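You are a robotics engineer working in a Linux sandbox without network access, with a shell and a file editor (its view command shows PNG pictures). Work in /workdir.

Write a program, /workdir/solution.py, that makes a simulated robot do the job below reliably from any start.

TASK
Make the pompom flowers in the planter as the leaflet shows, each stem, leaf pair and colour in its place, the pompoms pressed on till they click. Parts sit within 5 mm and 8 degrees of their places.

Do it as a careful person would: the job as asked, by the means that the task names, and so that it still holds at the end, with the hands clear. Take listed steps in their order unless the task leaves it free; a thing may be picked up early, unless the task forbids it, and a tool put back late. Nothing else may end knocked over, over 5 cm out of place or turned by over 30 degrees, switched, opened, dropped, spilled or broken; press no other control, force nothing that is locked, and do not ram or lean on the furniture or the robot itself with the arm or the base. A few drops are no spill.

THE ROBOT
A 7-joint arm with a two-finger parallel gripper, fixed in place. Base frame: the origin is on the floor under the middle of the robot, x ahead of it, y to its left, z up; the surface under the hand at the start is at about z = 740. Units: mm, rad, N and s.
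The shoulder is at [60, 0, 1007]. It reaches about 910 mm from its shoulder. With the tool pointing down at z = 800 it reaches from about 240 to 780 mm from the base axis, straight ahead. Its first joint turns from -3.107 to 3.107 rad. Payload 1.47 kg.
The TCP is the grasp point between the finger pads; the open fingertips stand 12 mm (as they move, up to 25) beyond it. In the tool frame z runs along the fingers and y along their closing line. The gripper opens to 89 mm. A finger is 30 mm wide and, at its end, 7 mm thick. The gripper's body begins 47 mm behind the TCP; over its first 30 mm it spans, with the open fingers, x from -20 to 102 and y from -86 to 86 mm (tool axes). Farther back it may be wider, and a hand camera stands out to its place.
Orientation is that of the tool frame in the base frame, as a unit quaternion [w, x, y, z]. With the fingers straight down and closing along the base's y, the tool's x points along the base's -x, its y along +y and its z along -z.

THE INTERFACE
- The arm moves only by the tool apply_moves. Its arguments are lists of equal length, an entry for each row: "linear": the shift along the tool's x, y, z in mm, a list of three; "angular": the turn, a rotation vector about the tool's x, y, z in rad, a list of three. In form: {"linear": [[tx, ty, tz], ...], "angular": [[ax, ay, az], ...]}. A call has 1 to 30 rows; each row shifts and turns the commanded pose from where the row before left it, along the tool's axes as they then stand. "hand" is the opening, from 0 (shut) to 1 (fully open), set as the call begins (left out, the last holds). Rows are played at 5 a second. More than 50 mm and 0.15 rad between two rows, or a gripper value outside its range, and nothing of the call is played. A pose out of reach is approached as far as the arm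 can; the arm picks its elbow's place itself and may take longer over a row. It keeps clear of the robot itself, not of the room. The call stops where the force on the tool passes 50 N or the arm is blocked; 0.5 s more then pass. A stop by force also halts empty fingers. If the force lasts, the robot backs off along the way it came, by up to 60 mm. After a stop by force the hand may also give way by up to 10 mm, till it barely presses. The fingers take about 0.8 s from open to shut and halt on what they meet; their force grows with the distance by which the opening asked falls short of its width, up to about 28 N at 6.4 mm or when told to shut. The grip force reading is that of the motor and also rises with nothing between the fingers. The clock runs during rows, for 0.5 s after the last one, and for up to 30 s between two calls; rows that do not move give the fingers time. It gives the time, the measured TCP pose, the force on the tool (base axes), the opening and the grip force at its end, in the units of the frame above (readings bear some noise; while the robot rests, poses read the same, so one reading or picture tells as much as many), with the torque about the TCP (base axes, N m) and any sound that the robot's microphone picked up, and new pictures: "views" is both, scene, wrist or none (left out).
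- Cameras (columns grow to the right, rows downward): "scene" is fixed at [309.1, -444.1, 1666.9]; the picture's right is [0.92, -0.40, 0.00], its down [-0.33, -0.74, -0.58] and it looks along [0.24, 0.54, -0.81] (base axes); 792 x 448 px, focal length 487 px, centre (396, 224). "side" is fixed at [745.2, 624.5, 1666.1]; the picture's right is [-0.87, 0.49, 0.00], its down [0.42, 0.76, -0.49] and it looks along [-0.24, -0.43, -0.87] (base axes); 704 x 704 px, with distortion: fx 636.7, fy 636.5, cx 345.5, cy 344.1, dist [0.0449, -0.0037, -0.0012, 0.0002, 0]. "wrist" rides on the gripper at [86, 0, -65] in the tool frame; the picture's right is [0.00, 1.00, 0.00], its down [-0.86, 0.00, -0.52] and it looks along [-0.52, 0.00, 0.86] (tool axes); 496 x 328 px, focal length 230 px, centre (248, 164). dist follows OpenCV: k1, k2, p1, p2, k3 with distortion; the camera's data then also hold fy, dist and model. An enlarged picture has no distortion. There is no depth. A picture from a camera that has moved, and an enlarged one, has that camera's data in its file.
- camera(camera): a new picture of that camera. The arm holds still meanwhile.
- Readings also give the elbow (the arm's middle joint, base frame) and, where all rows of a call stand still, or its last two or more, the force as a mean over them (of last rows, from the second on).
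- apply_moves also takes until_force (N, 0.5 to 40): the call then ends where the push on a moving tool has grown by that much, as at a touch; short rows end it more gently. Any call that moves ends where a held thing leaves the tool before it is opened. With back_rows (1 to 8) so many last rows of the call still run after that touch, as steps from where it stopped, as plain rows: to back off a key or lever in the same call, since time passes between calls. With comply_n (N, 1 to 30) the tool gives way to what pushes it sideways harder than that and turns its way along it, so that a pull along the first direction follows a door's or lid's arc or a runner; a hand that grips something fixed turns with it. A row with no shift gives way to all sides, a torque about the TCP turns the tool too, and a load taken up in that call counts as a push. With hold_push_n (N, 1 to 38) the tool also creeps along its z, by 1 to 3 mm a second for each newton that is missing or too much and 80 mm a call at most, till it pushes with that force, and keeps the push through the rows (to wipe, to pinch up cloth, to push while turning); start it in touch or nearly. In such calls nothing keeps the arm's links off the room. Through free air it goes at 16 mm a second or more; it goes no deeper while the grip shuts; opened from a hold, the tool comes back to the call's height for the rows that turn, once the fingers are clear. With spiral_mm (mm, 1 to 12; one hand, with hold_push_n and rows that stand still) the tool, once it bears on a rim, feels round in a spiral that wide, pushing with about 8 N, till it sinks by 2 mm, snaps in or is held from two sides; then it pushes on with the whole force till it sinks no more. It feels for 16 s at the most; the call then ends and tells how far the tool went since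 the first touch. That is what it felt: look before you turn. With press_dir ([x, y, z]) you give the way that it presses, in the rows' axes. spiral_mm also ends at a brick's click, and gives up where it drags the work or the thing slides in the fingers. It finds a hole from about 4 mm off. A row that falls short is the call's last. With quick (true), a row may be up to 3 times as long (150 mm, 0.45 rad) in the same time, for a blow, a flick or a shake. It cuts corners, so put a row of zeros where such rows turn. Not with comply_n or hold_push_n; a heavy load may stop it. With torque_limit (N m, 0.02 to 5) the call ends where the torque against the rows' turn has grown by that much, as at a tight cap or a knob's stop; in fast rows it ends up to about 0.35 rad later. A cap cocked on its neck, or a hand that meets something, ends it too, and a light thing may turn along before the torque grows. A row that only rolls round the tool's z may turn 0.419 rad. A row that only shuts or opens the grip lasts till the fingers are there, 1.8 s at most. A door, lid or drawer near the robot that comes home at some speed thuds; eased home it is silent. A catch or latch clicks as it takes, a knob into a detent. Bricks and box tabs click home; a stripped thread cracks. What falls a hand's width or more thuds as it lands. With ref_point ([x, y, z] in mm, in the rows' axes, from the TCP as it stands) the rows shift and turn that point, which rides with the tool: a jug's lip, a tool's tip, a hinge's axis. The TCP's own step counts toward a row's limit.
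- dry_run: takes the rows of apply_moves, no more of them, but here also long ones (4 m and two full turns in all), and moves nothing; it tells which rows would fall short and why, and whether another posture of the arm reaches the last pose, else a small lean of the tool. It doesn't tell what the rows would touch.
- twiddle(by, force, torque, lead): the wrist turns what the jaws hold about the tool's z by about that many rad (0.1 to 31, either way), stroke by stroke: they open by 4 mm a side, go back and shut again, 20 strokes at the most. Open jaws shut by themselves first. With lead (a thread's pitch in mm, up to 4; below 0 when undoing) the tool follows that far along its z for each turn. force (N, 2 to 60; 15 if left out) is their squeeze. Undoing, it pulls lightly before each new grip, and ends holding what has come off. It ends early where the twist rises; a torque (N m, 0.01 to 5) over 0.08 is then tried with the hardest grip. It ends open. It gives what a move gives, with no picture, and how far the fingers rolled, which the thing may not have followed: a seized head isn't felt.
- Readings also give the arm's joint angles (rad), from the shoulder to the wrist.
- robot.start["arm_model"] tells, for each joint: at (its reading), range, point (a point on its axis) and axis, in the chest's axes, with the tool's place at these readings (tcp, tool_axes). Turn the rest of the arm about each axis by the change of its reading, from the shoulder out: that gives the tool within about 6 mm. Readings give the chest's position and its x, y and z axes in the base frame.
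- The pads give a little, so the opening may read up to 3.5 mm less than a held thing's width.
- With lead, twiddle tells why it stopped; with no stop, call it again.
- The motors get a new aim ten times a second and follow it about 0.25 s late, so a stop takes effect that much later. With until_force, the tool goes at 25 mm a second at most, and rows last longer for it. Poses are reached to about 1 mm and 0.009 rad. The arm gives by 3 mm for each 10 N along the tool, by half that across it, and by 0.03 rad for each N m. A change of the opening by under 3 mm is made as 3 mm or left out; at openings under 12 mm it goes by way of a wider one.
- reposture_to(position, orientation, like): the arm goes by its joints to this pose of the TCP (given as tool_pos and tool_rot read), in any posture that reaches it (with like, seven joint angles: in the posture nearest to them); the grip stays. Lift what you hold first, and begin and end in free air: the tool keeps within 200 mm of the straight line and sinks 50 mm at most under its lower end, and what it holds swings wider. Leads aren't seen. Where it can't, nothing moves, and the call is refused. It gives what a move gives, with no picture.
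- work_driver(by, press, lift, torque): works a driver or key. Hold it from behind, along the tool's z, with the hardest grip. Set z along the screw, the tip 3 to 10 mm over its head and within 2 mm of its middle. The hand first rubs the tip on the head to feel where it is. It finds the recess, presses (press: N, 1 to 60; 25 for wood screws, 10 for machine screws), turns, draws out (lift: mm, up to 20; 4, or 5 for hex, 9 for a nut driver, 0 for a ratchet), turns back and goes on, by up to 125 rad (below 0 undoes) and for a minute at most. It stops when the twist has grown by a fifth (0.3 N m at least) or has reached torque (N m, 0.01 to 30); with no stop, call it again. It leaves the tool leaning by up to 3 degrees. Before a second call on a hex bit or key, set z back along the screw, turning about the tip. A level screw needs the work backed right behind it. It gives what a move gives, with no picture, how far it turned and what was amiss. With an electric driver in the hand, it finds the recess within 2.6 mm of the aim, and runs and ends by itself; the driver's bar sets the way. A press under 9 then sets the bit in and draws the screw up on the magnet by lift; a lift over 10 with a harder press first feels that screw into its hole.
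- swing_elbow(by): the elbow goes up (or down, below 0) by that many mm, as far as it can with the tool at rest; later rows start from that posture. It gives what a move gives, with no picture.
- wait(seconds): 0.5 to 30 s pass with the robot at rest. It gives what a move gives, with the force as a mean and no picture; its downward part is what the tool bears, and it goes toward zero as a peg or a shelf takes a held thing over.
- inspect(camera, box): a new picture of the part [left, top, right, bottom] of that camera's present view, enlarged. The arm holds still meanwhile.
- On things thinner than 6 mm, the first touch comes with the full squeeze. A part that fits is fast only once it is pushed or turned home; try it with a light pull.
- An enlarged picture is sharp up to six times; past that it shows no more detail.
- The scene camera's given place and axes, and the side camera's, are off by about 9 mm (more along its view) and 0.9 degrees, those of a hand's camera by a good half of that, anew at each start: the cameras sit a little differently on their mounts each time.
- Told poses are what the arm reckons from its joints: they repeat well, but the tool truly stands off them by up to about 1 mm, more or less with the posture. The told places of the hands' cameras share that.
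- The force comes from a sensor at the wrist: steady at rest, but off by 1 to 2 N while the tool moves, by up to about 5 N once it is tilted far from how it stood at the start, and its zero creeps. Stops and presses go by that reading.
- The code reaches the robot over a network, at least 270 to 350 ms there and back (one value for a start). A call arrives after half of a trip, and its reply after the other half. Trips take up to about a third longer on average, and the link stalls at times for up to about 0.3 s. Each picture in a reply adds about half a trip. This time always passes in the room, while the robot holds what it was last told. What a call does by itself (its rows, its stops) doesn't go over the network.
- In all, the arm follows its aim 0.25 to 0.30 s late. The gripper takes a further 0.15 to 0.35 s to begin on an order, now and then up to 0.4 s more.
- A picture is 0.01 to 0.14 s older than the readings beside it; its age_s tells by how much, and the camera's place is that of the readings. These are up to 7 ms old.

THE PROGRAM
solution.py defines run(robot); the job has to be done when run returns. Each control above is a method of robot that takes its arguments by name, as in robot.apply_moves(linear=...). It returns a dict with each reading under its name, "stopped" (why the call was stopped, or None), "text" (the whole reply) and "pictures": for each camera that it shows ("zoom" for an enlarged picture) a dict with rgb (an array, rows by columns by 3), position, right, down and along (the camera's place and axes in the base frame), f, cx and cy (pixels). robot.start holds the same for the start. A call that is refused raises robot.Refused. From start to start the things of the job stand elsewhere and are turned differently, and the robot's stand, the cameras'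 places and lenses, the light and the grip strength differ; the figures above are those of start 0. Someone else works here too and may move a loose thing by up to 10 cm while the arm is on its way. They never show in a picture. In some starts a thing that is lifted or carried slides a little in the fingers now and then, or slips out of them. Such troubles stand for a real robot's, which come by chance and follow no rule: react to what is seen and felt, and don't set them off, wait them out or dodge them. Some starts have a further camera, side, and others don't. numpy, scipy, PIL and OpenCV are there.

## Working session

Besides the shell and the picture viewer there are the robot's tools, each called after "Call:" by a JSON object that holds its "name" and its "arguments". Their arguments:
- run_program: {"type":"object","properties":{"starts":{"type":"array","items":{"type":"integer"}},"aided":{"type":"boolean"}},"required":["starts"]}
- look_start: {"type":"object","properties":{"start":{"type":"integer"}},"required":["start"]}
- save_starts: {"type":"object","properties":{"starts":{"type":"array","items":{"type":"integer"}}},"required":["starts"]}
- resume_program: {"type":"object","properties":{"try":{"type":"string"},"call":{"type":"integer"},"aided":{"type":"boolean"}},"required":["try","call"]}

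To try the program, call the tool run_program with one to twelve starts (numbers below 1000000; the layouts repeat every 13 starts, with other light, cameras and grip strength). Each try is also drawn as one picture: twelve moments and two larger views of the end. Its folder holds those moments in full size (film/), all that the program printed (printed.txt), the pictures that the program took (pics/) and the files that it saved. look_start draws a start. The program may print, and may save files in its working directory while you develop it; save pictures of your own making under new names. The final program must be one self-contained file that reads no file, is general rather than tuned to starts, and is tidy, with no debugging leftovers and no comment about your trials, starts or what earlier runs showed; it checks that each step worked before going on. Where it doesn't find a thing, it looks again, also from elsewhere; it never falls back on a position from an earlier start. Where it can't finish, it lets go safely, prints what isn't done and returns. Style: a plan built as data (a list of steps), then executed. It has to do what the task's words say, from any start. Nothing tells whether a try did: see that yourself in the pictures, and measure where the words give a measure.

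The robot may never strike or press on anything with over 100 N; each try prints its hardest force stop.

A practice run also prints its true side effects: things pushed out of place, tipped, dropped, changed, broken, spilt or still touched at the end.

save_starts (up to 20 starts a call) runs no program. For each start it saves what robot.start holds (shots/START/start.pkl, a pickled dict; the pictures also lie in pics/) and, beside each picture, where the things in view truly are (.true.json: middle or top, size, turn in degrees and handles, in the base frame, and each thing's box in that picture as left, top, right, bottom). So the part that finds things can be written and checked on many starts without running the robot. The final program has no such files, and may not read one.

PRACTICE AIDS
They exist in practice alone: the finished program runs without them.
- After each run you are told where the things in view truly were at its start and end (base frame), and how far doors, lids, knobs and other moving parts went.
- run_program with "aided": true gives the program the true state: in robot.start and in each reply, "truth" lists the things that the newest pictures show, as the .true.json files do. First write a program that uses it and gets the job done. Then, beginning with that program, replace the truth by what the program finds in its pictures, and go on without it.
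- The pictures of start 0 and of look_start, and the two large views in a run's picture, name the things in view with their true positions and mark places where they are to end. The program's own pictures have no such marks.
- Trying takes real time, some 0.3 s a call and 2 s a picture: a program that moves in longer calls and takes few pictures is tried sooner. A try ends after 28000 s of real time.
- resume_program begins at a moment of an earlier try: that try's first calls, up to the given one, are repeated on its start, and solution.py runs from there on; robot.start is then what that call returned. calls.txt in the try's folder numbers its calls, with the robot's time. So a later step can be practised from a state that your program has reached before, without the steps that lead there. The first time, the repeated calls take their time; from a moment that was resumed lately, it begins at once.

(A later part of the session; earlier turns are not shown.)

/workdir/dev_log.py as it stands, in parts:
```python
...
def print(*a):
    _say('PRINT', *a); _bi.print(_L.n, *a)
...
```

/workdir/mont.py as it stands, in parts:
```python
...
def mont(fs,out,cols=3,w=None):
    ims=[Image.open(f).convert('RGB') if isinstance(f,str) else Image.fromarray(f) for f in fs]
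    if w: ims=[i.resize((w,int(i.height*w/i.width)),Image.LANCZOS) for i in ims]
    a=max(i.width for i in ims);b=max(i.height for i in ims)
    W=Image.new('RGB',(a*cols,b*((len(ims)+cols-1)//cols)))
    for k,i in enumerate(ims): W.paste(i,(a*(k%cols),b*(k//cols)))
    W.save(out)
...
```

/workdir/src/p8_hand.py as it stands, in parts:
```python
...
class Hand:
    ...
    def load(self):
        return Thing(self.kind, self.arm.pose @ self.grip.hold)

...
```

```bash
cd /workdir && cat src/p9_build.py dev_log.py lib.py lg.sh rp.py
```

```text
# ---------------------------------------------------------------- building the flowers

# Where a part that doesn't go in at once is tried next, along the tool's x and y.
FEELING = [(0, 0), (0, 0), (1.6, 0), (-1.6, 0), (0, 1.6), (0, -1.6), (3.2, 0), (-3.2, 0)]


class Builder:
    """Carries out the steps of the plan."""

    def __init__(self, robot):
        self.scene = Scene()
        self.arm = Arm(robot, self.scene.solids)
        self.eye = Eye(self.arm)
        self.finder = Finder(self.eye, self.scene)
        self.planner = Planner(self.arm, self.scene)
        self.hand = Hand(self.finder, self.planner)
        self.clicked = set()

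    def yaw_error(self, step):
        return wrap(azimuth(self.scene.planted[step][:3, 0]) - step.yaw * DEG, np.pi)

    def done(self, step):
        return step in self.scene.planted and (step.kind not in POMPOMS or step in self.clicked)

    def do(self, step):
        if self.scene.stale:
            self.finder.survey()
        if step not in self.scene.planted:
            self.clicked.discard(step)
            self.fetch(step)
            self.mount(step)
        if step.kind in POMPOMS and step not in self.clicked:
            self.press(step)

    def hover_height(self, kind, grip):
        """How high a part so held must stay for the camera to see the place below it; None if none will do."""
        heights = np.array([40, 55, 75, 100.0])
        balls = np.vstack([balls_in_view(grip.width), carried(grip.hold, kind.balls)])
        seen = self.eye.sees(apply(grip.hold, -np.outer(heights, UP)), 1.0, balls)
        return heights[seen.argmax()] if seen.any() else None

    def places(self, step):
        """A function that gives, for a grip, tool poses that put the part in its place, and their costs.
        A leaf pair may be let go a little early; it slides down the rest of the way."""
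        if step.kind is LEAF:
            yaws, lifts = np.array(list(product((0, np.pi), (0.5, 6, 13, 20)))).T
        else:
            yaws, lifts = np.arange(0, 360, 10) * DEG, np.zeros(36)
        poses = self.scene.planter @ step.place @ pose(turn(np.outer(yaws, UP)), np.outer(lifts, UP))
        return lambda grip: (poses @ inv(grip.hold), lifts / 8)

    def fetch(self, step):
        """Takes a part for the step, in a grip that it can be mounted with."""
        kind = step.kind
        for _ in range(5):
            part = self.finder.locate(kind)
            picks = self.planner.picks(part, grips_of(kind), RISE, part)
            fit = [replace(grip, cost=grip.cost + height / 60) for grip in picks
                   if grip.firm and (kind not in POMPOMS or part.tilt < 0.01)
                   and (height := self.hover_height(kind, grip))]
            if grip := self.planner.choose(fit, self.places(step), step.stroke + 40):
                return self.hand.take(part, grip)
            self.hand.rearrange(part, picks)
        raise Trouble(f"the {kind.name} can't be stood up")

    def aim(self, step, view):
        """Where the view shows the hole or the stem's end, and the way up from there; None if it doesn't."""
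        scene, palette = self.scene, self.finder.palette
        if step.kind in STEMS:
            rim = hole_rim(scene.planter, step.hole)
            pixel = find_hole(view, palette, rim, 5)
            return None if pixel is None else (view.at_height(pixel, rim[2]) + 0.8 * UP, UP)
        stem = step.stem.kind
        foot = scene.planter @ step.stem.place
        blockers = scene.large() + [solid for part in scene.planted_parts(but=step.stem) for solid in part.solids]
        fit = refit(Thing(stem, foot), [view], palette, 5, (1.5, 1.5, 0.3, 0.03, 0.03, 1e-5),
                    frame=pose(p=foot[:3, 3]), blockers=blockers)
        return (apply(fit.pose, stem.length * UP), fit.pose[:3, 2]) if fit.share > 0.5 else None

    def line_up(self, step):
        """Holds the part upright over its place. Gives the entry, the way up from it, and how far
        above its place the part is to be let go."""
        arm, hand, scene = self.arm, self.hand, self.scene
        for _ in range(5):
            tools, costs = self.places(step)(hand.grip)
            place = apply(scene.planter, step.place[:3, 3])
            over_it = norm((hand.load.pose[:3, 3] - place)[:2]) < 20
            costs = costs + over_it * 3 * norm(rotvec(tools[:, :3, :3] @ arm.pose[:3, :3].T))
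            _, tool = self.planner.best_place(hand.grip, tools, costs, step.stroke + 40)
            if tool is None:
                raise Trouble(f"the {step.kind.name} can't be brought to its place in this grip")
            lift = (tool @ hand.grip.hold)[2, 3] - place[2]
            if not over_it:
                arm.travel(shifted(tool, (SKY - arm.lowest(tool)) * UP))
                if not self.finder.planter_in_place(self.eye.picture()):
                    self.finder.find_planter_again()
                    continue
            arm.travel(shifted(tool, (step.stroke - lift + (self.hover_height(step.kind, hand.grip) or 55)) * UP))
            view = self.eye.close_up(np.vstack([hand.load.points, place + step.stroke * UP,
                                                hole_rim(scene.planter, step.hole)]), 8)
            hand.gauge(view)
            target = self.aim(step, view)
            if target is None:
                self.finder.find_planter_again()
            elif step.kind in POMPOMS or hand.load.tilt < 1.5 * DEG:
                return *target, lift
        raise Trouble(f"the {step.kind.name} can't be lined up with its place")

    def lower(self, entry, axis, stroke):
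        """Lowers the load onto the entry and on, gently; a part that has gone in gets a firmer push.
        Gives how deep it went."""
        arm, hand = self.arm, self.hand
        arm.ease(hand.grip.hold[:3, 3], entry)
        for force in (4, 10):
            depth = (entry - hand.load.pose[:3, 3]) @ axis
            stopped = arm.shift((depth - stroke) * axis, 2, until_force=force)["stopped"]
            depth = (entry - hand.load.pose[:3, 3]) @ axis
            if hand.empty:
                raise Trouble(f"the {hand.kind.name} slipped out of the fingers")
            if not stopped or not 5 < depth < stroke - 5:
                break
        return depth

    def mount(self, step):
        """Puts the held part in its place, lets go and looks whether it is there."""
        arm, hand, scene, snaps = self.arm, self.hand, self.scene, self.arm.snaps
        for x, y in FEELING:
            entry, axis, lift = self.line_up(step)
            entry = entry + arm.pose[:3, :2] @ [x, y] * [1, 1, 0]
            stroke = step.stroke - lift + 2 * (step.kind in STEMS)
            depth = self.lower(entry, axis, stroke)
            if depth > stroke - 6:
                break
            if depth < 4:
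                hand.felt = inv(arm.pose) @ shifted(arm.pose @ hand.felt, (depth - 0.5) * UP)
            arm.shift((depth + 15) * axis, 3, until_force=8)
        else:
            raise Trouble(f"the {step.kind.name} doesn't go on")
        scene.planted[step] = step.place
        if step.kind in POMPOMS and arm.snaps > snaps:
            self.clicked.add(step)
        hand.let_go(depth + 45)
        self.confirm(step)

    def confirm(self, step):
        part = self.scene.planted_part(step)
        if not self.finder.inspect(step, [self.eye.close_up(part.points, 15)]):
            raise Trouble(f"the {step.kind.name} isn't seen in its place")

    def press(self, step):
        """Presses a pompom down with the shut fingers, each time harder, till it clicks."""
        arm, snaps = self.arm, self.arm.snaps
        top = self.scene.planted_part(step).centre + (POMPOM_RADIUS + CLICK_STROKE) * UP
        tools = pose(hand_down(np.arange(0, 360, 10) * DEG), top + (fingertip(0) + 8) * UP)
        costs = norm(rotvec(tools[:, :3, :3] @ arm.pose[:3, :3].T))
        _, tool = self.planner.best_place(Grip(np.eye(4), 0, 0), tools, costs, 20)
        if tool is None:
            raise Trouble(f"the {step.kind.name} can't be reached from above")
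        arm.jaws(0)
        arm.travel(shifted(tool, 8 * UP))
        arm.ease(fingertip(0) * UP, top + 2 * UP)
        for force in (12, 24, 38):
            if arm.snaps == snaps:
                arm.shift(-(apply(arm.pose, fingertip(0) * UP)[2] - top[2] + 8 + 0.3 * force) * UP, 1, until_force=force)
        arm.shift(60 * UP, 5)
        if arm.snaps == snaps:
            raise Trouble(f"the {step.kind.name} doesn't click")
        self.clicked.add(step)
        self.confirm(step)

    def recover(self, step):
        """Frees the hand after a trouble. The next survey tells whether the step's part got to its place."""
        arm, hand, scene = self.arm, self.hand, self.scene
        if hand.empty:
            hand.kind, arm.load = None, NO_LOAD
            arm.jaws(max(arm.opening, 22))
        arm.shift(np.clip(SKY - arm.lowest(arm.pose), 0, 110) * UP, 5, until_force=10)
        if not hand.empty:
            hand.lay_down()
        scene.upright[step.kind] = False
        scene.planted.setdefault(step, step.place)
        scene.stale = True


def run(robot):
    builder = Builder(robot)
    arm = builder.arm
    arm.square_up(pose(hand_down(np.pi / 2 * np.sign(-arm.joints[6])), [480, arm.pose[1, 3] / 2, SKY + 110]))
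    for step in PLAN:
        for _ in range(3):
            try:
                builder.do(step)
                break
            except Trouble as trouble:
                print(f"{step}: {trouble}")
                builder.recover(step)
        else:
            return
    builder.finder.check_row()
    print([round(builder.yaw_error(step) / DEG, 1) for step in builder.scene.planted if step.kind is LEAF], len(builder.scene.planted))


# ================= development logging (not part of the solution)
import pickle as _pk, time as _tm, traceback as _tb, functools as _ft, builtins as _bi
np.set_printoptions(precision=1, suppress=True, linewidth=200)
class _L:
    out = None; n = 0; truth = []; t = 0; pics = 0; views = {}
def _say(*a):
    if _L.out: _bi.print('%4d %5.0f' % (_L.n, _L.t), *a, file=_L.out, flush=True)
def print(*a):
    _say('PRINT', *a); _bi.print(_L.n, *a)
def _tr(r):
    t = r.get('truth')
    if t is None: return
    t = t['things'] if isinstance(t, dict) else t
    if t: _L.truth = t
class _Proxy:
    def __init__(self, robot, record=True):
        self._r = robot; self.start = robot.start; self.Refused = robot.Refused; _tr(robot.start)
        self._f = _L.rec = open('rec.pkl', 'wb') if record else None
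        self._dump('start', {}, robot.start)
    def _dump(self, name, kw, r):
        if not self._f: return
        r = dict(r); r['pictures'] = {k: {**p, 'rgb': None} for k, p in (r.get('pictures') or {}).items()}
        _pk.dump((name, kw, r), self._f); self._f.flush()
    def __getattr__(self, name):
        def call(**kw):
            r = getattr(self._r, name)(**kw); _L.n += 1; _L.t = r.get('t', _L.t); _tr(r); self._dump(name, kw, r)
            _L.pics += bool(r.get('pictures'))
            heard = [l for l in r['text'].splitlines() if l.startswith('heard')]
            if r.get('stopped') or heard:
                _say('   !', np.array(r['tool_pos']), 'F', r['wrist_force'], 'op', r['opening'], (r['stopped'] or '')[:110], *heard)
            return r
        return call
def _true(part, k=None):
    name = 'pompom head' if part.kind in POMPOMS else part.kind.name
    c = [t for t in _L.truth if t['name'] == name]
    if not c: return ''
    t = min(c, key=lambda t: norm(part.centre - t['centre']))
    s = ' err%s tilt %s' % (part.centre - t['centre'], t['tilt'])
    return s + (' dyaw %.1f' % (wrap(azimuth(part.pose[:3, 0]) - t['yaw'] * DEG, np.pi) / DEG) if part.kind is LEAF else '')
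def _d(x):
    if isinstance(x, Thing): return '<%s %s tilt %.1f%s%s>' % (x.kind.name, x.centre, x.tilt / DEG, ' yaw %.0f' % (azimuth(x.pose[:3, 0]) / DEG) if x.kind not in POMPOMS + STEMS else '', _true(x))
    if isinstance(x, Grip): return '<grip w%.0f o%.0f cost %.1f at %s axis %s>' % (x.width, x.opening, x.cost, x.hold[:3, 3], np.round(x.hold[:3, 2] * 100))
    if isinstance(x, Kind): return x.name
    if isinstance(x, View): return 'V%d' % getattr(x, 'n', 0)
    if isinstance(x, Fit): return '<fit %.2f>' % x.share
    if isinstance(x, (list, tuple)): return '[' + ' '.join(_d(y) for y in x[:16]) + ']'
    if isinstance(x, np.ndarray): return str(x[:3, 3]) if x.shape == (4, 4) else str(x) if x.size < 5 else 'array%s' % (x.shape,)
    if isinstance(x, float): return '%.2f' % x
    if type(x).__name__ == 'Step': return '%s@%d' % (x.kind.name, x.hole)
    if callable(x): return 'f'
    return str(x)[:60]
def _trace(cls, names):
    for name in names.split():
        if not hasattr(cls, name): continue
        def wrap_(f, name=name):
            @_ft.wraps(f)
            def g(self, *a, **k):
                t0 = _tm.process_time(); n0 = _L.n
                try: r = f(self, *a, **k)
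                except Exception as e:
                    _say(name, *map(_d, a), 'RAISED', repr(e)[:150]); raise
                _say(name, *map(_d, a), '->', _d(r), '(from %d, cpu %.1f)' % (n0, _tm.process_time() - t0)); return r
            return g
        setattr(cls, name, wrap_(getattr(cls, name)))
_view_of = Eye.view_of
def _vo(self, picture):
    v = _view_of(self, picture); v.n = _L.n
    if _L.rec: _pk.dump(('view', dict(n=_L.n, told=v.told, f=v.f, centre=v.centre, pose=v.pose, tool=self.arm.pose, opening=self.arm.opening, load=self.arm.load), None), _L.rec); _L.rec.flush()
    return v
Eye.view_of = _vo
_refit = refit
def refit(part, views, palette, reach, trust, **o):
    f = _refit(part, views, palette, reach, trust, **o)
    if len(views) == 1 or _L.__dict__.get('all'):
        new = Thing(part.kind, f.pose)
        _say('    refit', part.kind.name, 'share %.2f' % f.share, 'moved', new.centre - part.centre, 'turned', rotvec(f.pose[:3, :3] @ part.pose[:3, :3].T) / DEG, _d(new))
    return f
_trace(Finder, 'survey calibrate examine locate orient inspect find_planter_again planter_in_place')
_trace(Planner, 'choose')
if 'Hand' in globals():
    _trace(Hand, 'take lay_down rearrange')
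    _trace(Builder, 'do lower press aim turn_flower recover review')
_run = run
def run(robot, record=True):
    _L.out = open('log.txt', 'w'); t0 = _tm.time()
    try: _run(_Proxy(robot, record))
    except Exception:
        _say(_tb.format_exc()); _bi.print(_tb.format_exc()[-600:])
        if not record: raise
    _bi.print('calls', _L.n, 'pics', _L.pics, 'sim %.0f real %.0f cpu %.0f' % (_L.t, _tm.time() - t0, _tm.process_time()))
import pickle,glob,sys,time
from mont import mont
for _f in sorted(glob.glob('/workdir/src/p*.py')): exec(compile(open(_f).read(),_f,'exec'))
np.set_printoptions(precision=2,suppress=True,linewidth=170)
def load(run):
    D=pickle.load(open(run+'/data.pkl','rb'))
    D['views']=[(tag,View(**{k:x for k,x in v.items() if k in('rgb','told','f','centre','pose')}),t,p,q) for tag,v,t,p,q in D['views']]
    import os
    if os.path.exists(run+'/C.pkl'):
        D['C']=pickle.load(open(run+'/C.pkl','rb'))
        for v in D['views']: v[1].pose=v[1].told@D['C']
    return D
RUNS=sorted(glob.glob('runs/009_start*'))+['runs/008_start9']
def draw(v,T,pieces,k=2,col=(255,0,0),im=None):
    if im is None: im=cv2.resize(v.rgb,None,fx=k,fy=k,interpolation=cv2.INTER_CUBIC)
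    p,n=outline(v,T,pieces,0.8)
    for u in (v.project(apply(T,p))+.5)*k-.5: cv2.circle(im,tuple(int(round(a)) for a in u),1,col,-1)
    return im
def blinded(v,p,opening=89):
    b=hand_balls(opening);b=b[b[:,2]>-50]+[0,0,0,2.5];v.blind=v.blot(carried(p,b));return v

from PIL import Image
import os
class Rec:
    def __init__(s,run):
        s.run=run if '/' in run else 'runs/'+run; s.calls=[]; s.meta={}
        f=open(s.run+'/rec.pkl','rb')
        while True:
            try: name,kw,r=pickle.load(f)
            except EOFError: break
            if name=='view': s.meta[kw['n']]=kw
            else: s.calls.append((name,kw,r))
        s.C=np.eye(4)
        if s.meta: m=s.meta[max(s.meta)]; s.C=inv(m['told'])@m['pose']
    def rgb(s,n,cam=None):
        if not hasattr(s,'files'):
            fs=sorted(glob.glob(s.run+'/pics/*.png'),key=lambda f:int(os.path.basename(f).split('_')[0]))
            fs=[f for f in fs if int(os.path.basename(f).split('_')[0])>0]; ns=s.pics()
            if len(fs)!=len(ns): print('pics',len(fs),'calls with pictures',len(ns))
            s.files=dict(zip(ns,fs))
        return np.array(Image.open(s.files[n]).convert('RGB'))
    def reply(s,n):
        r=dict(s.calls[n][2]); r['pictures']={k:{**p,'rgb':s.rgb(n,k) if n else None} for k,p in r['pictures'].items()}; return r
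    def last(s,n):
        while 'opening' not in s.calls[n][2]: n-=1
        return s.calls[n][2]
    def tool(s,n):
        r=s.last(n);w,x,y,z=r['tool_rot'];return pose(Rotation.from_quat([x,y,z,w]).as_matrix(),r['tool_pos'])
    def view(s,n,load=True):
        r=s.reply(n); v=View.of(list(r['pictures'].values())[0],s.C); v.n=n
        b=hand_balls(s.last(n)['opening']);b=b[b[:,2]>-50]
        if load and n in s.meta: b=np.vstack([b,s.meta[n]['load']])
        v.blind=v.blot(carried(s.tool(n),b+[0,0,0,2])); return v
    def pics(s,a=0,b=10**6): return [n for n,c in enumerate(s.calls) if a<=n<=b and n and c[2]['pictures']]
    def truth(s,n):
        t=s.calls[n][2].get('truth'); return t['things'] if isinstance(t,dict) else t
    def palette(s): return Palette([s.view(n) for n in s.pics()[1:5]])
    def recalibrate(s):
        P=s.pics();pal=s.palette();W=[n for n in P[1:] if s.calls[n][0]=='camera' and n<16]
        pl=find_planter([s.view(n) for n in W],pal);s.C=np.eye(4)
        s.C,s.planter=calibrate([s.view(n) for n in P if W[-1]<n<=W[-1]+12 and s.calls[n][0]=='inspect'][:5],pal,pl)
class Replay:
    """Feeds a record back to the program."""
    class Refused(Exception): pass
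    class End(BaseException): pass
    def __init__(s,rec,upto=10**6): s.rec=rec;s.n=0;s.upto=upto;s.start=rec.reply(0)
    def __getattr__(s,name):
        def call(**kw):
            s.n+=1
            if s.n>min(s.upto,len(s.rec.calls)-1) or s.rec.calls[s.n][0]!=name: raise Replay.End(s.n,name)
            return s.rec.reply(s.n)
        return call
def show(rec,ns,out='v/a.png',cols=3,w=None): mont([rec.rgb(n) for n in ns],out,cols,w)
#!/bin/bash
# lg.sh run from to [pattern to drop]
awk -v a=$2 -v b=$3 '$1>=a && $1<=b' runs/$1/log.txt | grep -v "${4:-examine\|orient\|planter_in_place.*True\|inspect.*True\| do .*None}" | sed -E 's/choose \[.*\] f [0-9.]+ /choose /; s/(rearrange <[^>]*>) \[.*\] (->|RAISED)/\1 \2/; s/stopped in row [0-9]+: the force on the tool changed by as much as was asked; the commanded pose now lies on the r[a-z ]*/touch/; s/, cpu 0\.[0-9]\)/)/; s/ +/ /g' | cut -c1-${W:-190}
"""replay(run): runs a run's own solution.py against its record; gives the frames' locals at the end."""
exec(open('/workdir/lib.py').read())
import traceback
def replay(run,upto=10**6,patch=None):
    R=Rec(run);G={'__name__':'sol'};cwd=os.getcwd();R.run=os.path.abspath(R.run)
    exec(compile(open(R.run+'/solution.py').read(),'solution.py','exec'),G)
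    if patch: patch(G)
    os.makedirs('/tmp/rp',exist_ok=True);os.chdir('/tmp/rp');F={}
    try: G['run'](Replay(R,upto),False)
    except BaseException as e:
        print('ended by',repr(e))
        for fr,_ in traceback.walk_tb(e.__traceback__): F[fr.f_code.co_name]=fr.f_locals
    os.chdir(cwd);return R,G,F
```

View /workdir/start0/pics/000_scene.png

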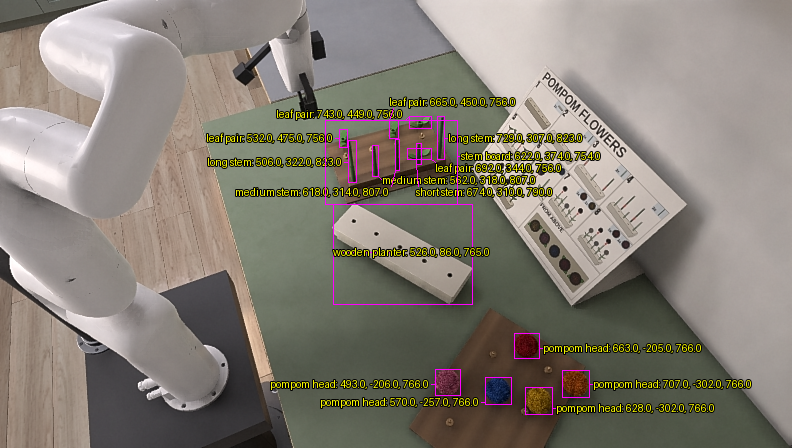

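```bash
cd /workdir && ls shots runs | head -80; ls shots/0 shots/0/pics; cat mont.py; python -c "
import json
d=json.load(open('shots/0/pics/000_scene.true.json'))
print(json.dumps(d)[:1500])"
```

```text
runs:
002_start0
003_start0
004_start1
004_start22
004_start4
004_start7
005_start8
005_start9
006_start9
007_start9
008_start9
009_start0
009_start1
009_start11
009_start18
009_start2
009_start20
009_start29
009_start4
009_start6
009_start8
010_start0
011_start0
012_start0
013_start0
014_start0
015_start0
016_start0
016_start2
016_start8
016_start9
017_start0
017_start3

shots:
0
1
10
11
12
2
3
4
5
6
7
8
9
shots/0:
pics
start.pkl

shots/0/pics:
000_scene.json
000_scene.png
000_scene.true.json
000_side.json
000_side.png
000_side.true.json
000_wrist.json
000_wrist.png
000_wrist.true.json
import sys,glob
from PIL import Image
def mont(fs,out,cols=3,w=None):
    ims=[Image.open(f).convert('RGB') if isinstance(f,str) else Image.fromarray(f) for f in fs]
    if w: ims=[i.resize((w,int(i.height*w/i.width)),Image.LANCZOS) for i in ims]
    a=max(i.width for i in ims);b=max(i.height for i in ims)
    W=Image.new('RGB',(a*cols,b*((len(ims)+cols-1)//cols)))
    for k,i in enumerate(ims): W.paste(i,(a*(k%cols),b*(k//cols)))
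    W.save(out)
if __name__=='__main__':
    mont(sys.argv[4:],sys.argv[1],int(sys.argv[2]),int(sys.argv[3]))
{"time_s": 0.0, "things": [{"name": "wooden planter", "centre": [526.0, 86.0, 765.0], "size": [310.0, 82.0, 50.0], "yaw": 122.0, "tilt": 0, "foot_top_z": [740.0, 790.0], "box": [333, 204, 472, 304]}, {"name": "medium stem", "centre": [562.0, 318.0, 807.0], "size": [10.0, 10.0, 122.0], "yaw": -94.0, "tilt": 0, "foot_top_z": [746.0, 868.0], "box": [372, 145, 378, 176]}, {"name": "leaf pair", "centre": [743.0, 449.0, 756.0], "size": [68.0, 17.0, 21.0], "yaw": 7.0, "tilt": 0, "foot_top_z": [746.0, 767.0], "box": [409, 116, 431, 128]}, {"name": "long stem", "centre": [729.0, 307.0, 823.0], "size": [10.0, 10.0, 155.0], "yaw": -94.0, "tilt": 0, "foot_top_z": [746.0, 901.0], "box": [437, 116, 444, 159]}, {"name": "leaf pair", "centre": [692.0, 344.0, 756.0], "size": [68.0, 17.0, 21.0], "yaw": -2.0, "tilt": 0, "foot_top_z": [746.0, 767.0], "box": [407, 148, 431, 159]}, {"name": "short stem", "centre": [674.0, 310.0, 790.0], "size": [10.0, 10.0, 89.0], "yaw": -94.0, "tilt": 0, "foot_top_z": [746.0, 835.0], "box": [416, 143, 421, 164]}, {"name": "long stem", "centre": [506.0, 322.0, 823.0], "size": [10.0, 10.0, 155.0], "yaw": -94.0, "tilt": 0, "foot_top_z": [746.0, 901.0], "box": [348, 140, 356, 182]}, {"name": "leaf pair", "centre": [665.0, 450.0, 756.0], "size": [68.0, 17.0, 21.0], "yaw": -125.0, "tilt": 0, "foot_top_z": [746.0, 767.0], "box": [389, 120, 398, 138]}, {"name": "medium stem", "centre": [618.0, 314.0, 807.0], "size": [10.0, 10.0, 122.0], "yaw": -94.0, "tilt": 0, "foot_top
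```

```bash
cd /workdir && cat > t20.py <<'E'
from lib import *
import json
ims=[]
for s in range(13):
    im=np.array(Image.open(f'shots/{s}/pics/000_scene.png').convert('RGB'))
    ims.append(im)
mont(ims,'v/a.png',3,640)
E
python t20.py
```

```text
(no output)
```

View /workdir/v/a.png

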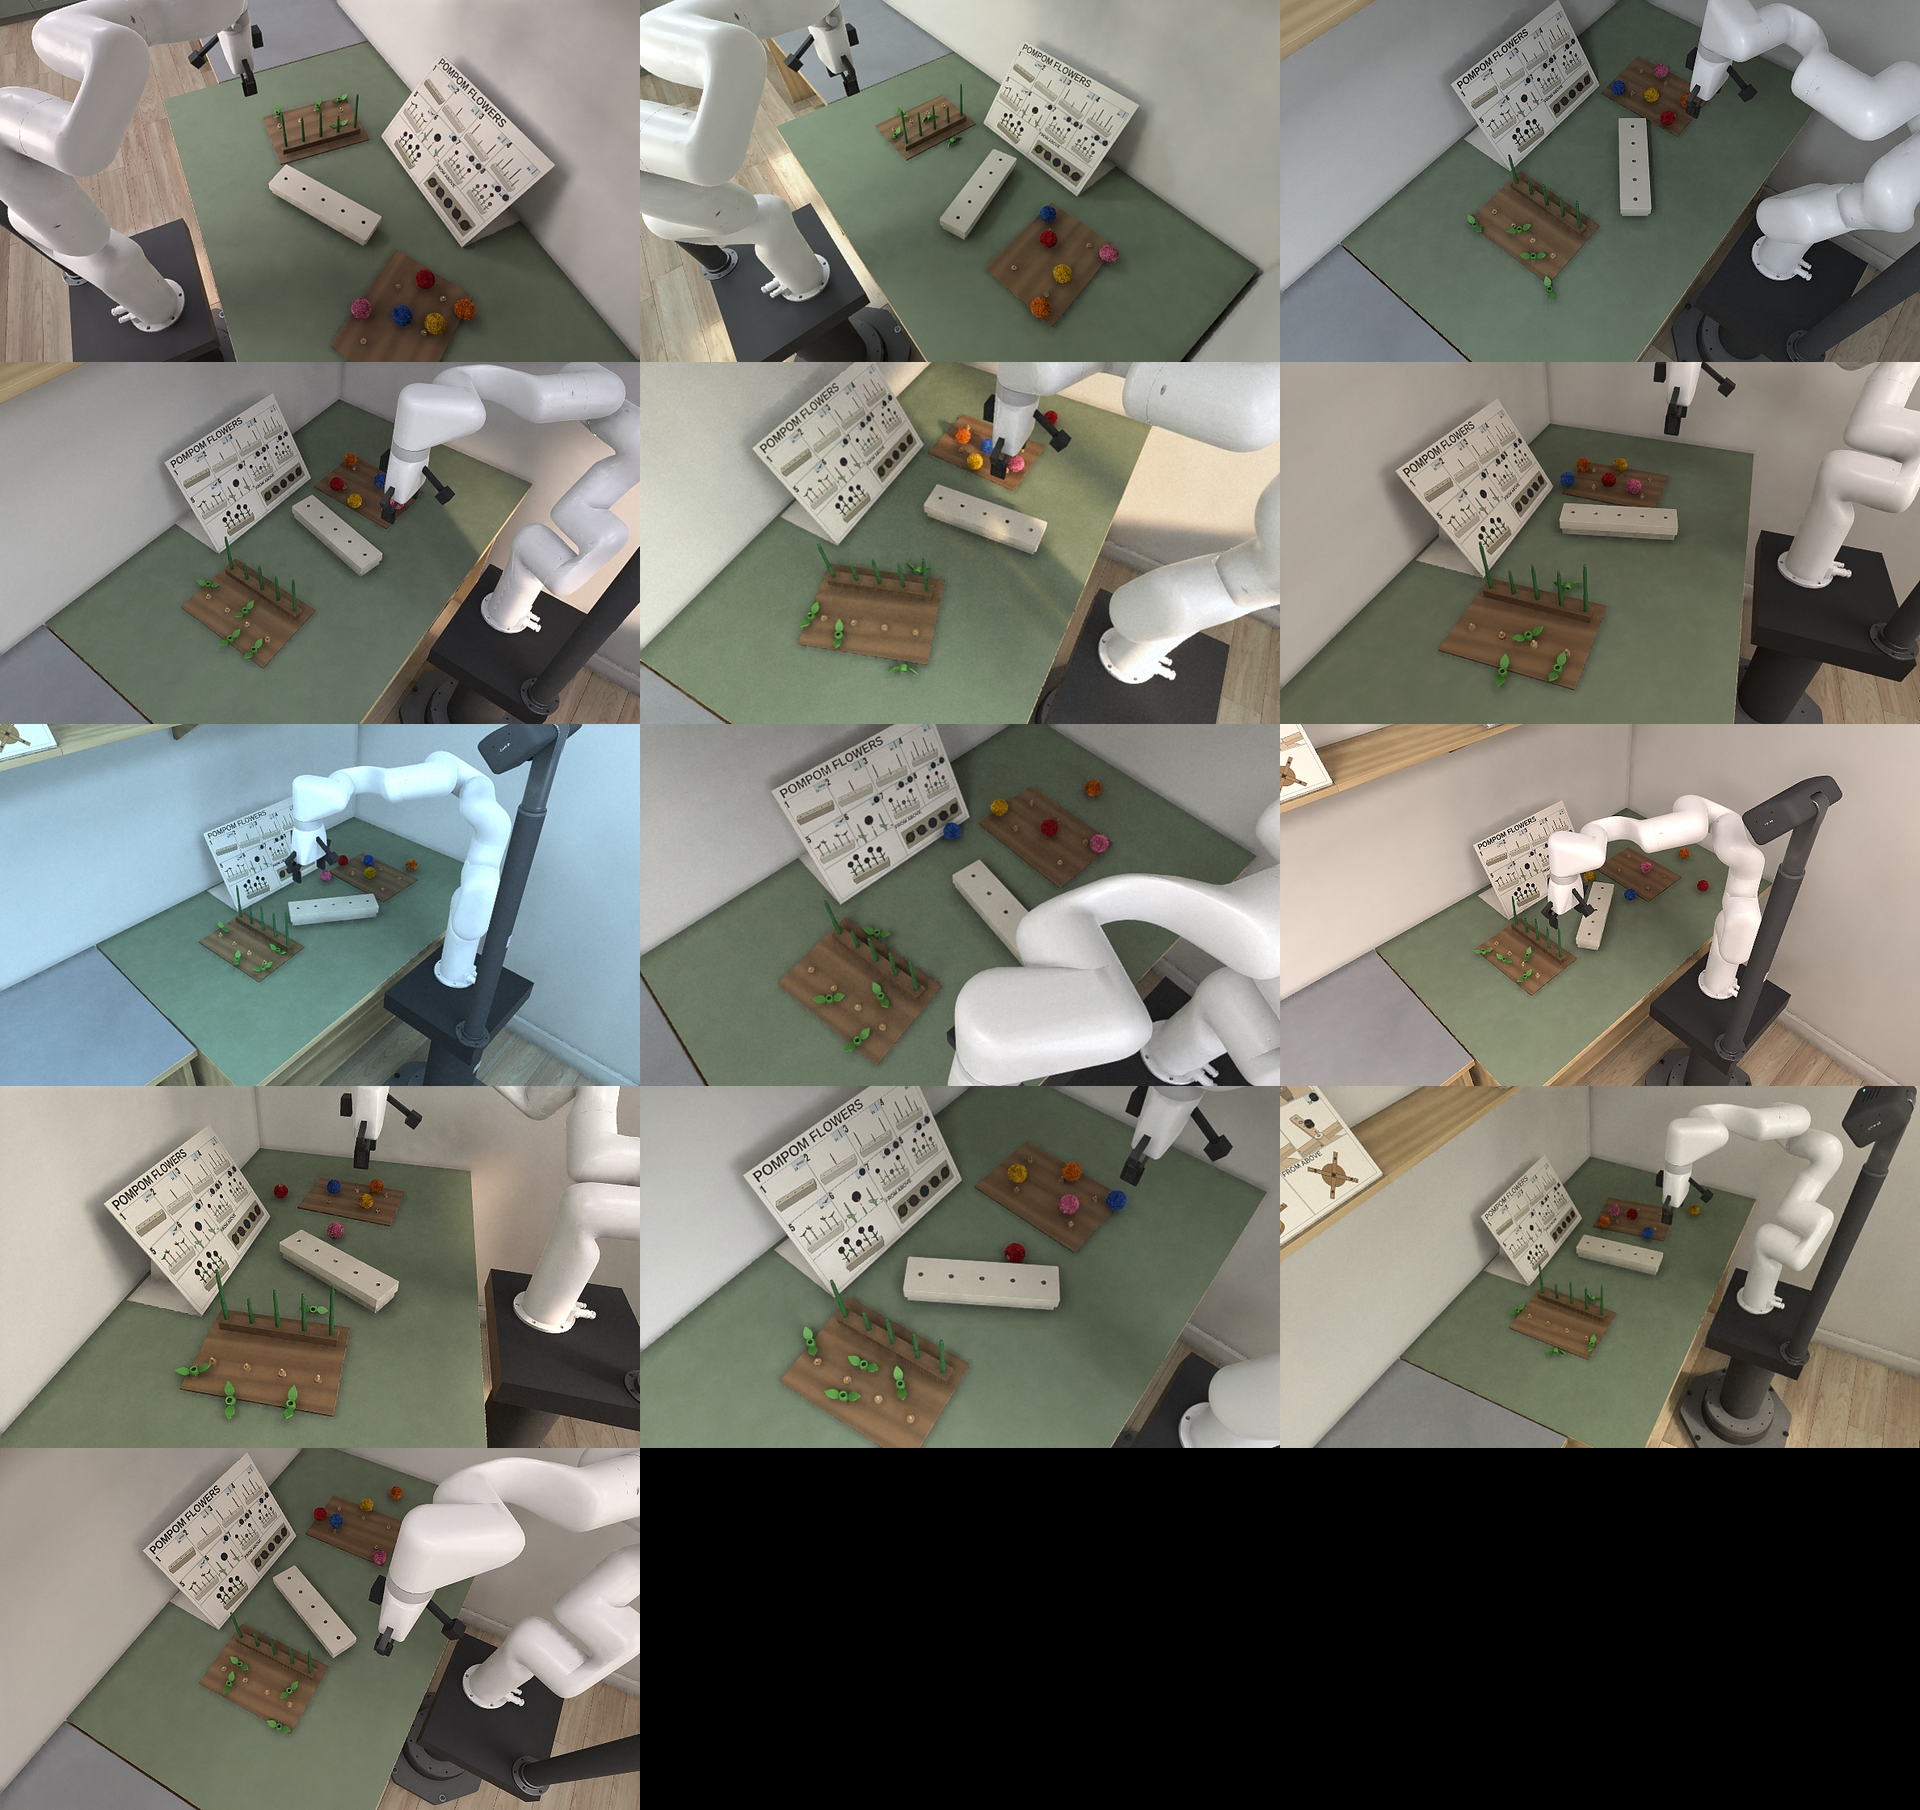

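```bash
cd /workdir && python -c "
import json,glob
for s in range(13):
    T={}
    for f in glob.glob(f'shots/{s}/pics/*.true.json'):
        for t in json.load(open(f))['things']:
            if 'planter' in t['name'] or 'board' in t['name'] or 'leaflet' in t['name']: T[t['name']]=(t['centre'][:2],t['yaw'])
    print(s,T)
"; cat t17.py; python t17.py 017_start0 | tail -30; ls runs/017_start0; tail -5 runs/017_start0/calls.txt
```

```text
0 {'wooden planter': ([526.0, 86.0], 122.0), 'stem board': ([622.0, 374.0], -94.0)}
1 {'wooden planter': ([573.0, -73.0], 21.0), 'stem board': ([623.0, 291.0], -90.0)}
2 {'wooden planter': ([511.0, 6.0], 128.0), 'pompom board': ([623.0, -277.0], -89.0)}
3 {'wooden planter': ([568.0, 73.0], -12.0)}
4 {'wooden planter': ([493.0, -163.0], -176.0), 'pompom board': ([613.0, -421.0], -93.0)}
5 {'wooden planter': ([538.0, -8.0], -167.0), 'pompom board': ([605.0, -224.0], -90.0)}
6 {'wooden planter': ([531.0, 50.0], 54.0), 'stem board': ([617.0, 355.0], -86.0)}
7 {'wooden planter': ([497.0, 33.0], 173.0)}
8 {'wooden planter': ([552.0, 69.0], -56.0), 'stem board': ([602.0, 363.0], -87.0)}
9 {'wooden planter': ([536.0, -3.0], 152.0), 'pompom board': ([565.0, -377.0], -96.0)}
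10 {'wooden planter': ([567.0, 20.0], -145.0), 'pompom board': ([604.0, -296.0], -93.0)}
11 {'wooden planter': ([564.0, 19.0], -174.0)}
12 {'wooden planter': ([582.0, 31.0], 154.0), 'stem board': ([605.0, 263.0], -89.0)}
exec(open('lib.py').read())
for run in sys.argv[1:]:
    R=Rec(run);last={}
    for n,c in enumerate(R.calls):
        for t in R.truth(n) or []:
            if t['name']=='leaf pair' and 825<t['centre'][2]<852:
                k=(round(t['centre'][0]/30),round(t['centre'][1]/30))
                if k not in last or abs(last[k][0]-t['yaw'])>1: print(run,'n',last.get(k,(0,0))[1],'->',n,t['centre'],t['yaw'],t['tilt'])
                last[k]=(t['yaw'],n)
017_start0 n 0 -> 285 [459.0, 192.0, 834.0] -23.0 0
017_start0 n 0 -> 316 [593.0, -19.0, 835.0] 157.0 0
017_start0 n 0 -> 348 [493.0, 139.0, 848.0] -93.0 0
017_start0 n 374 -> 375 [592.0, -19.0, 834.0] 164.0 1
017_start0 n 0 -> 376 [559.0, 36.0, 848.0] -93.0 0
calls.txt
film
film.png
log.txt
pics
printed.txt
rec.pkl
solution.py
754 1684.2 s apply_moves
755 1688.0 s apply_moves
756 1689.5 s apply_moves
757 1690.6 s apply_moves
758 1693.5 s apply_moves
```

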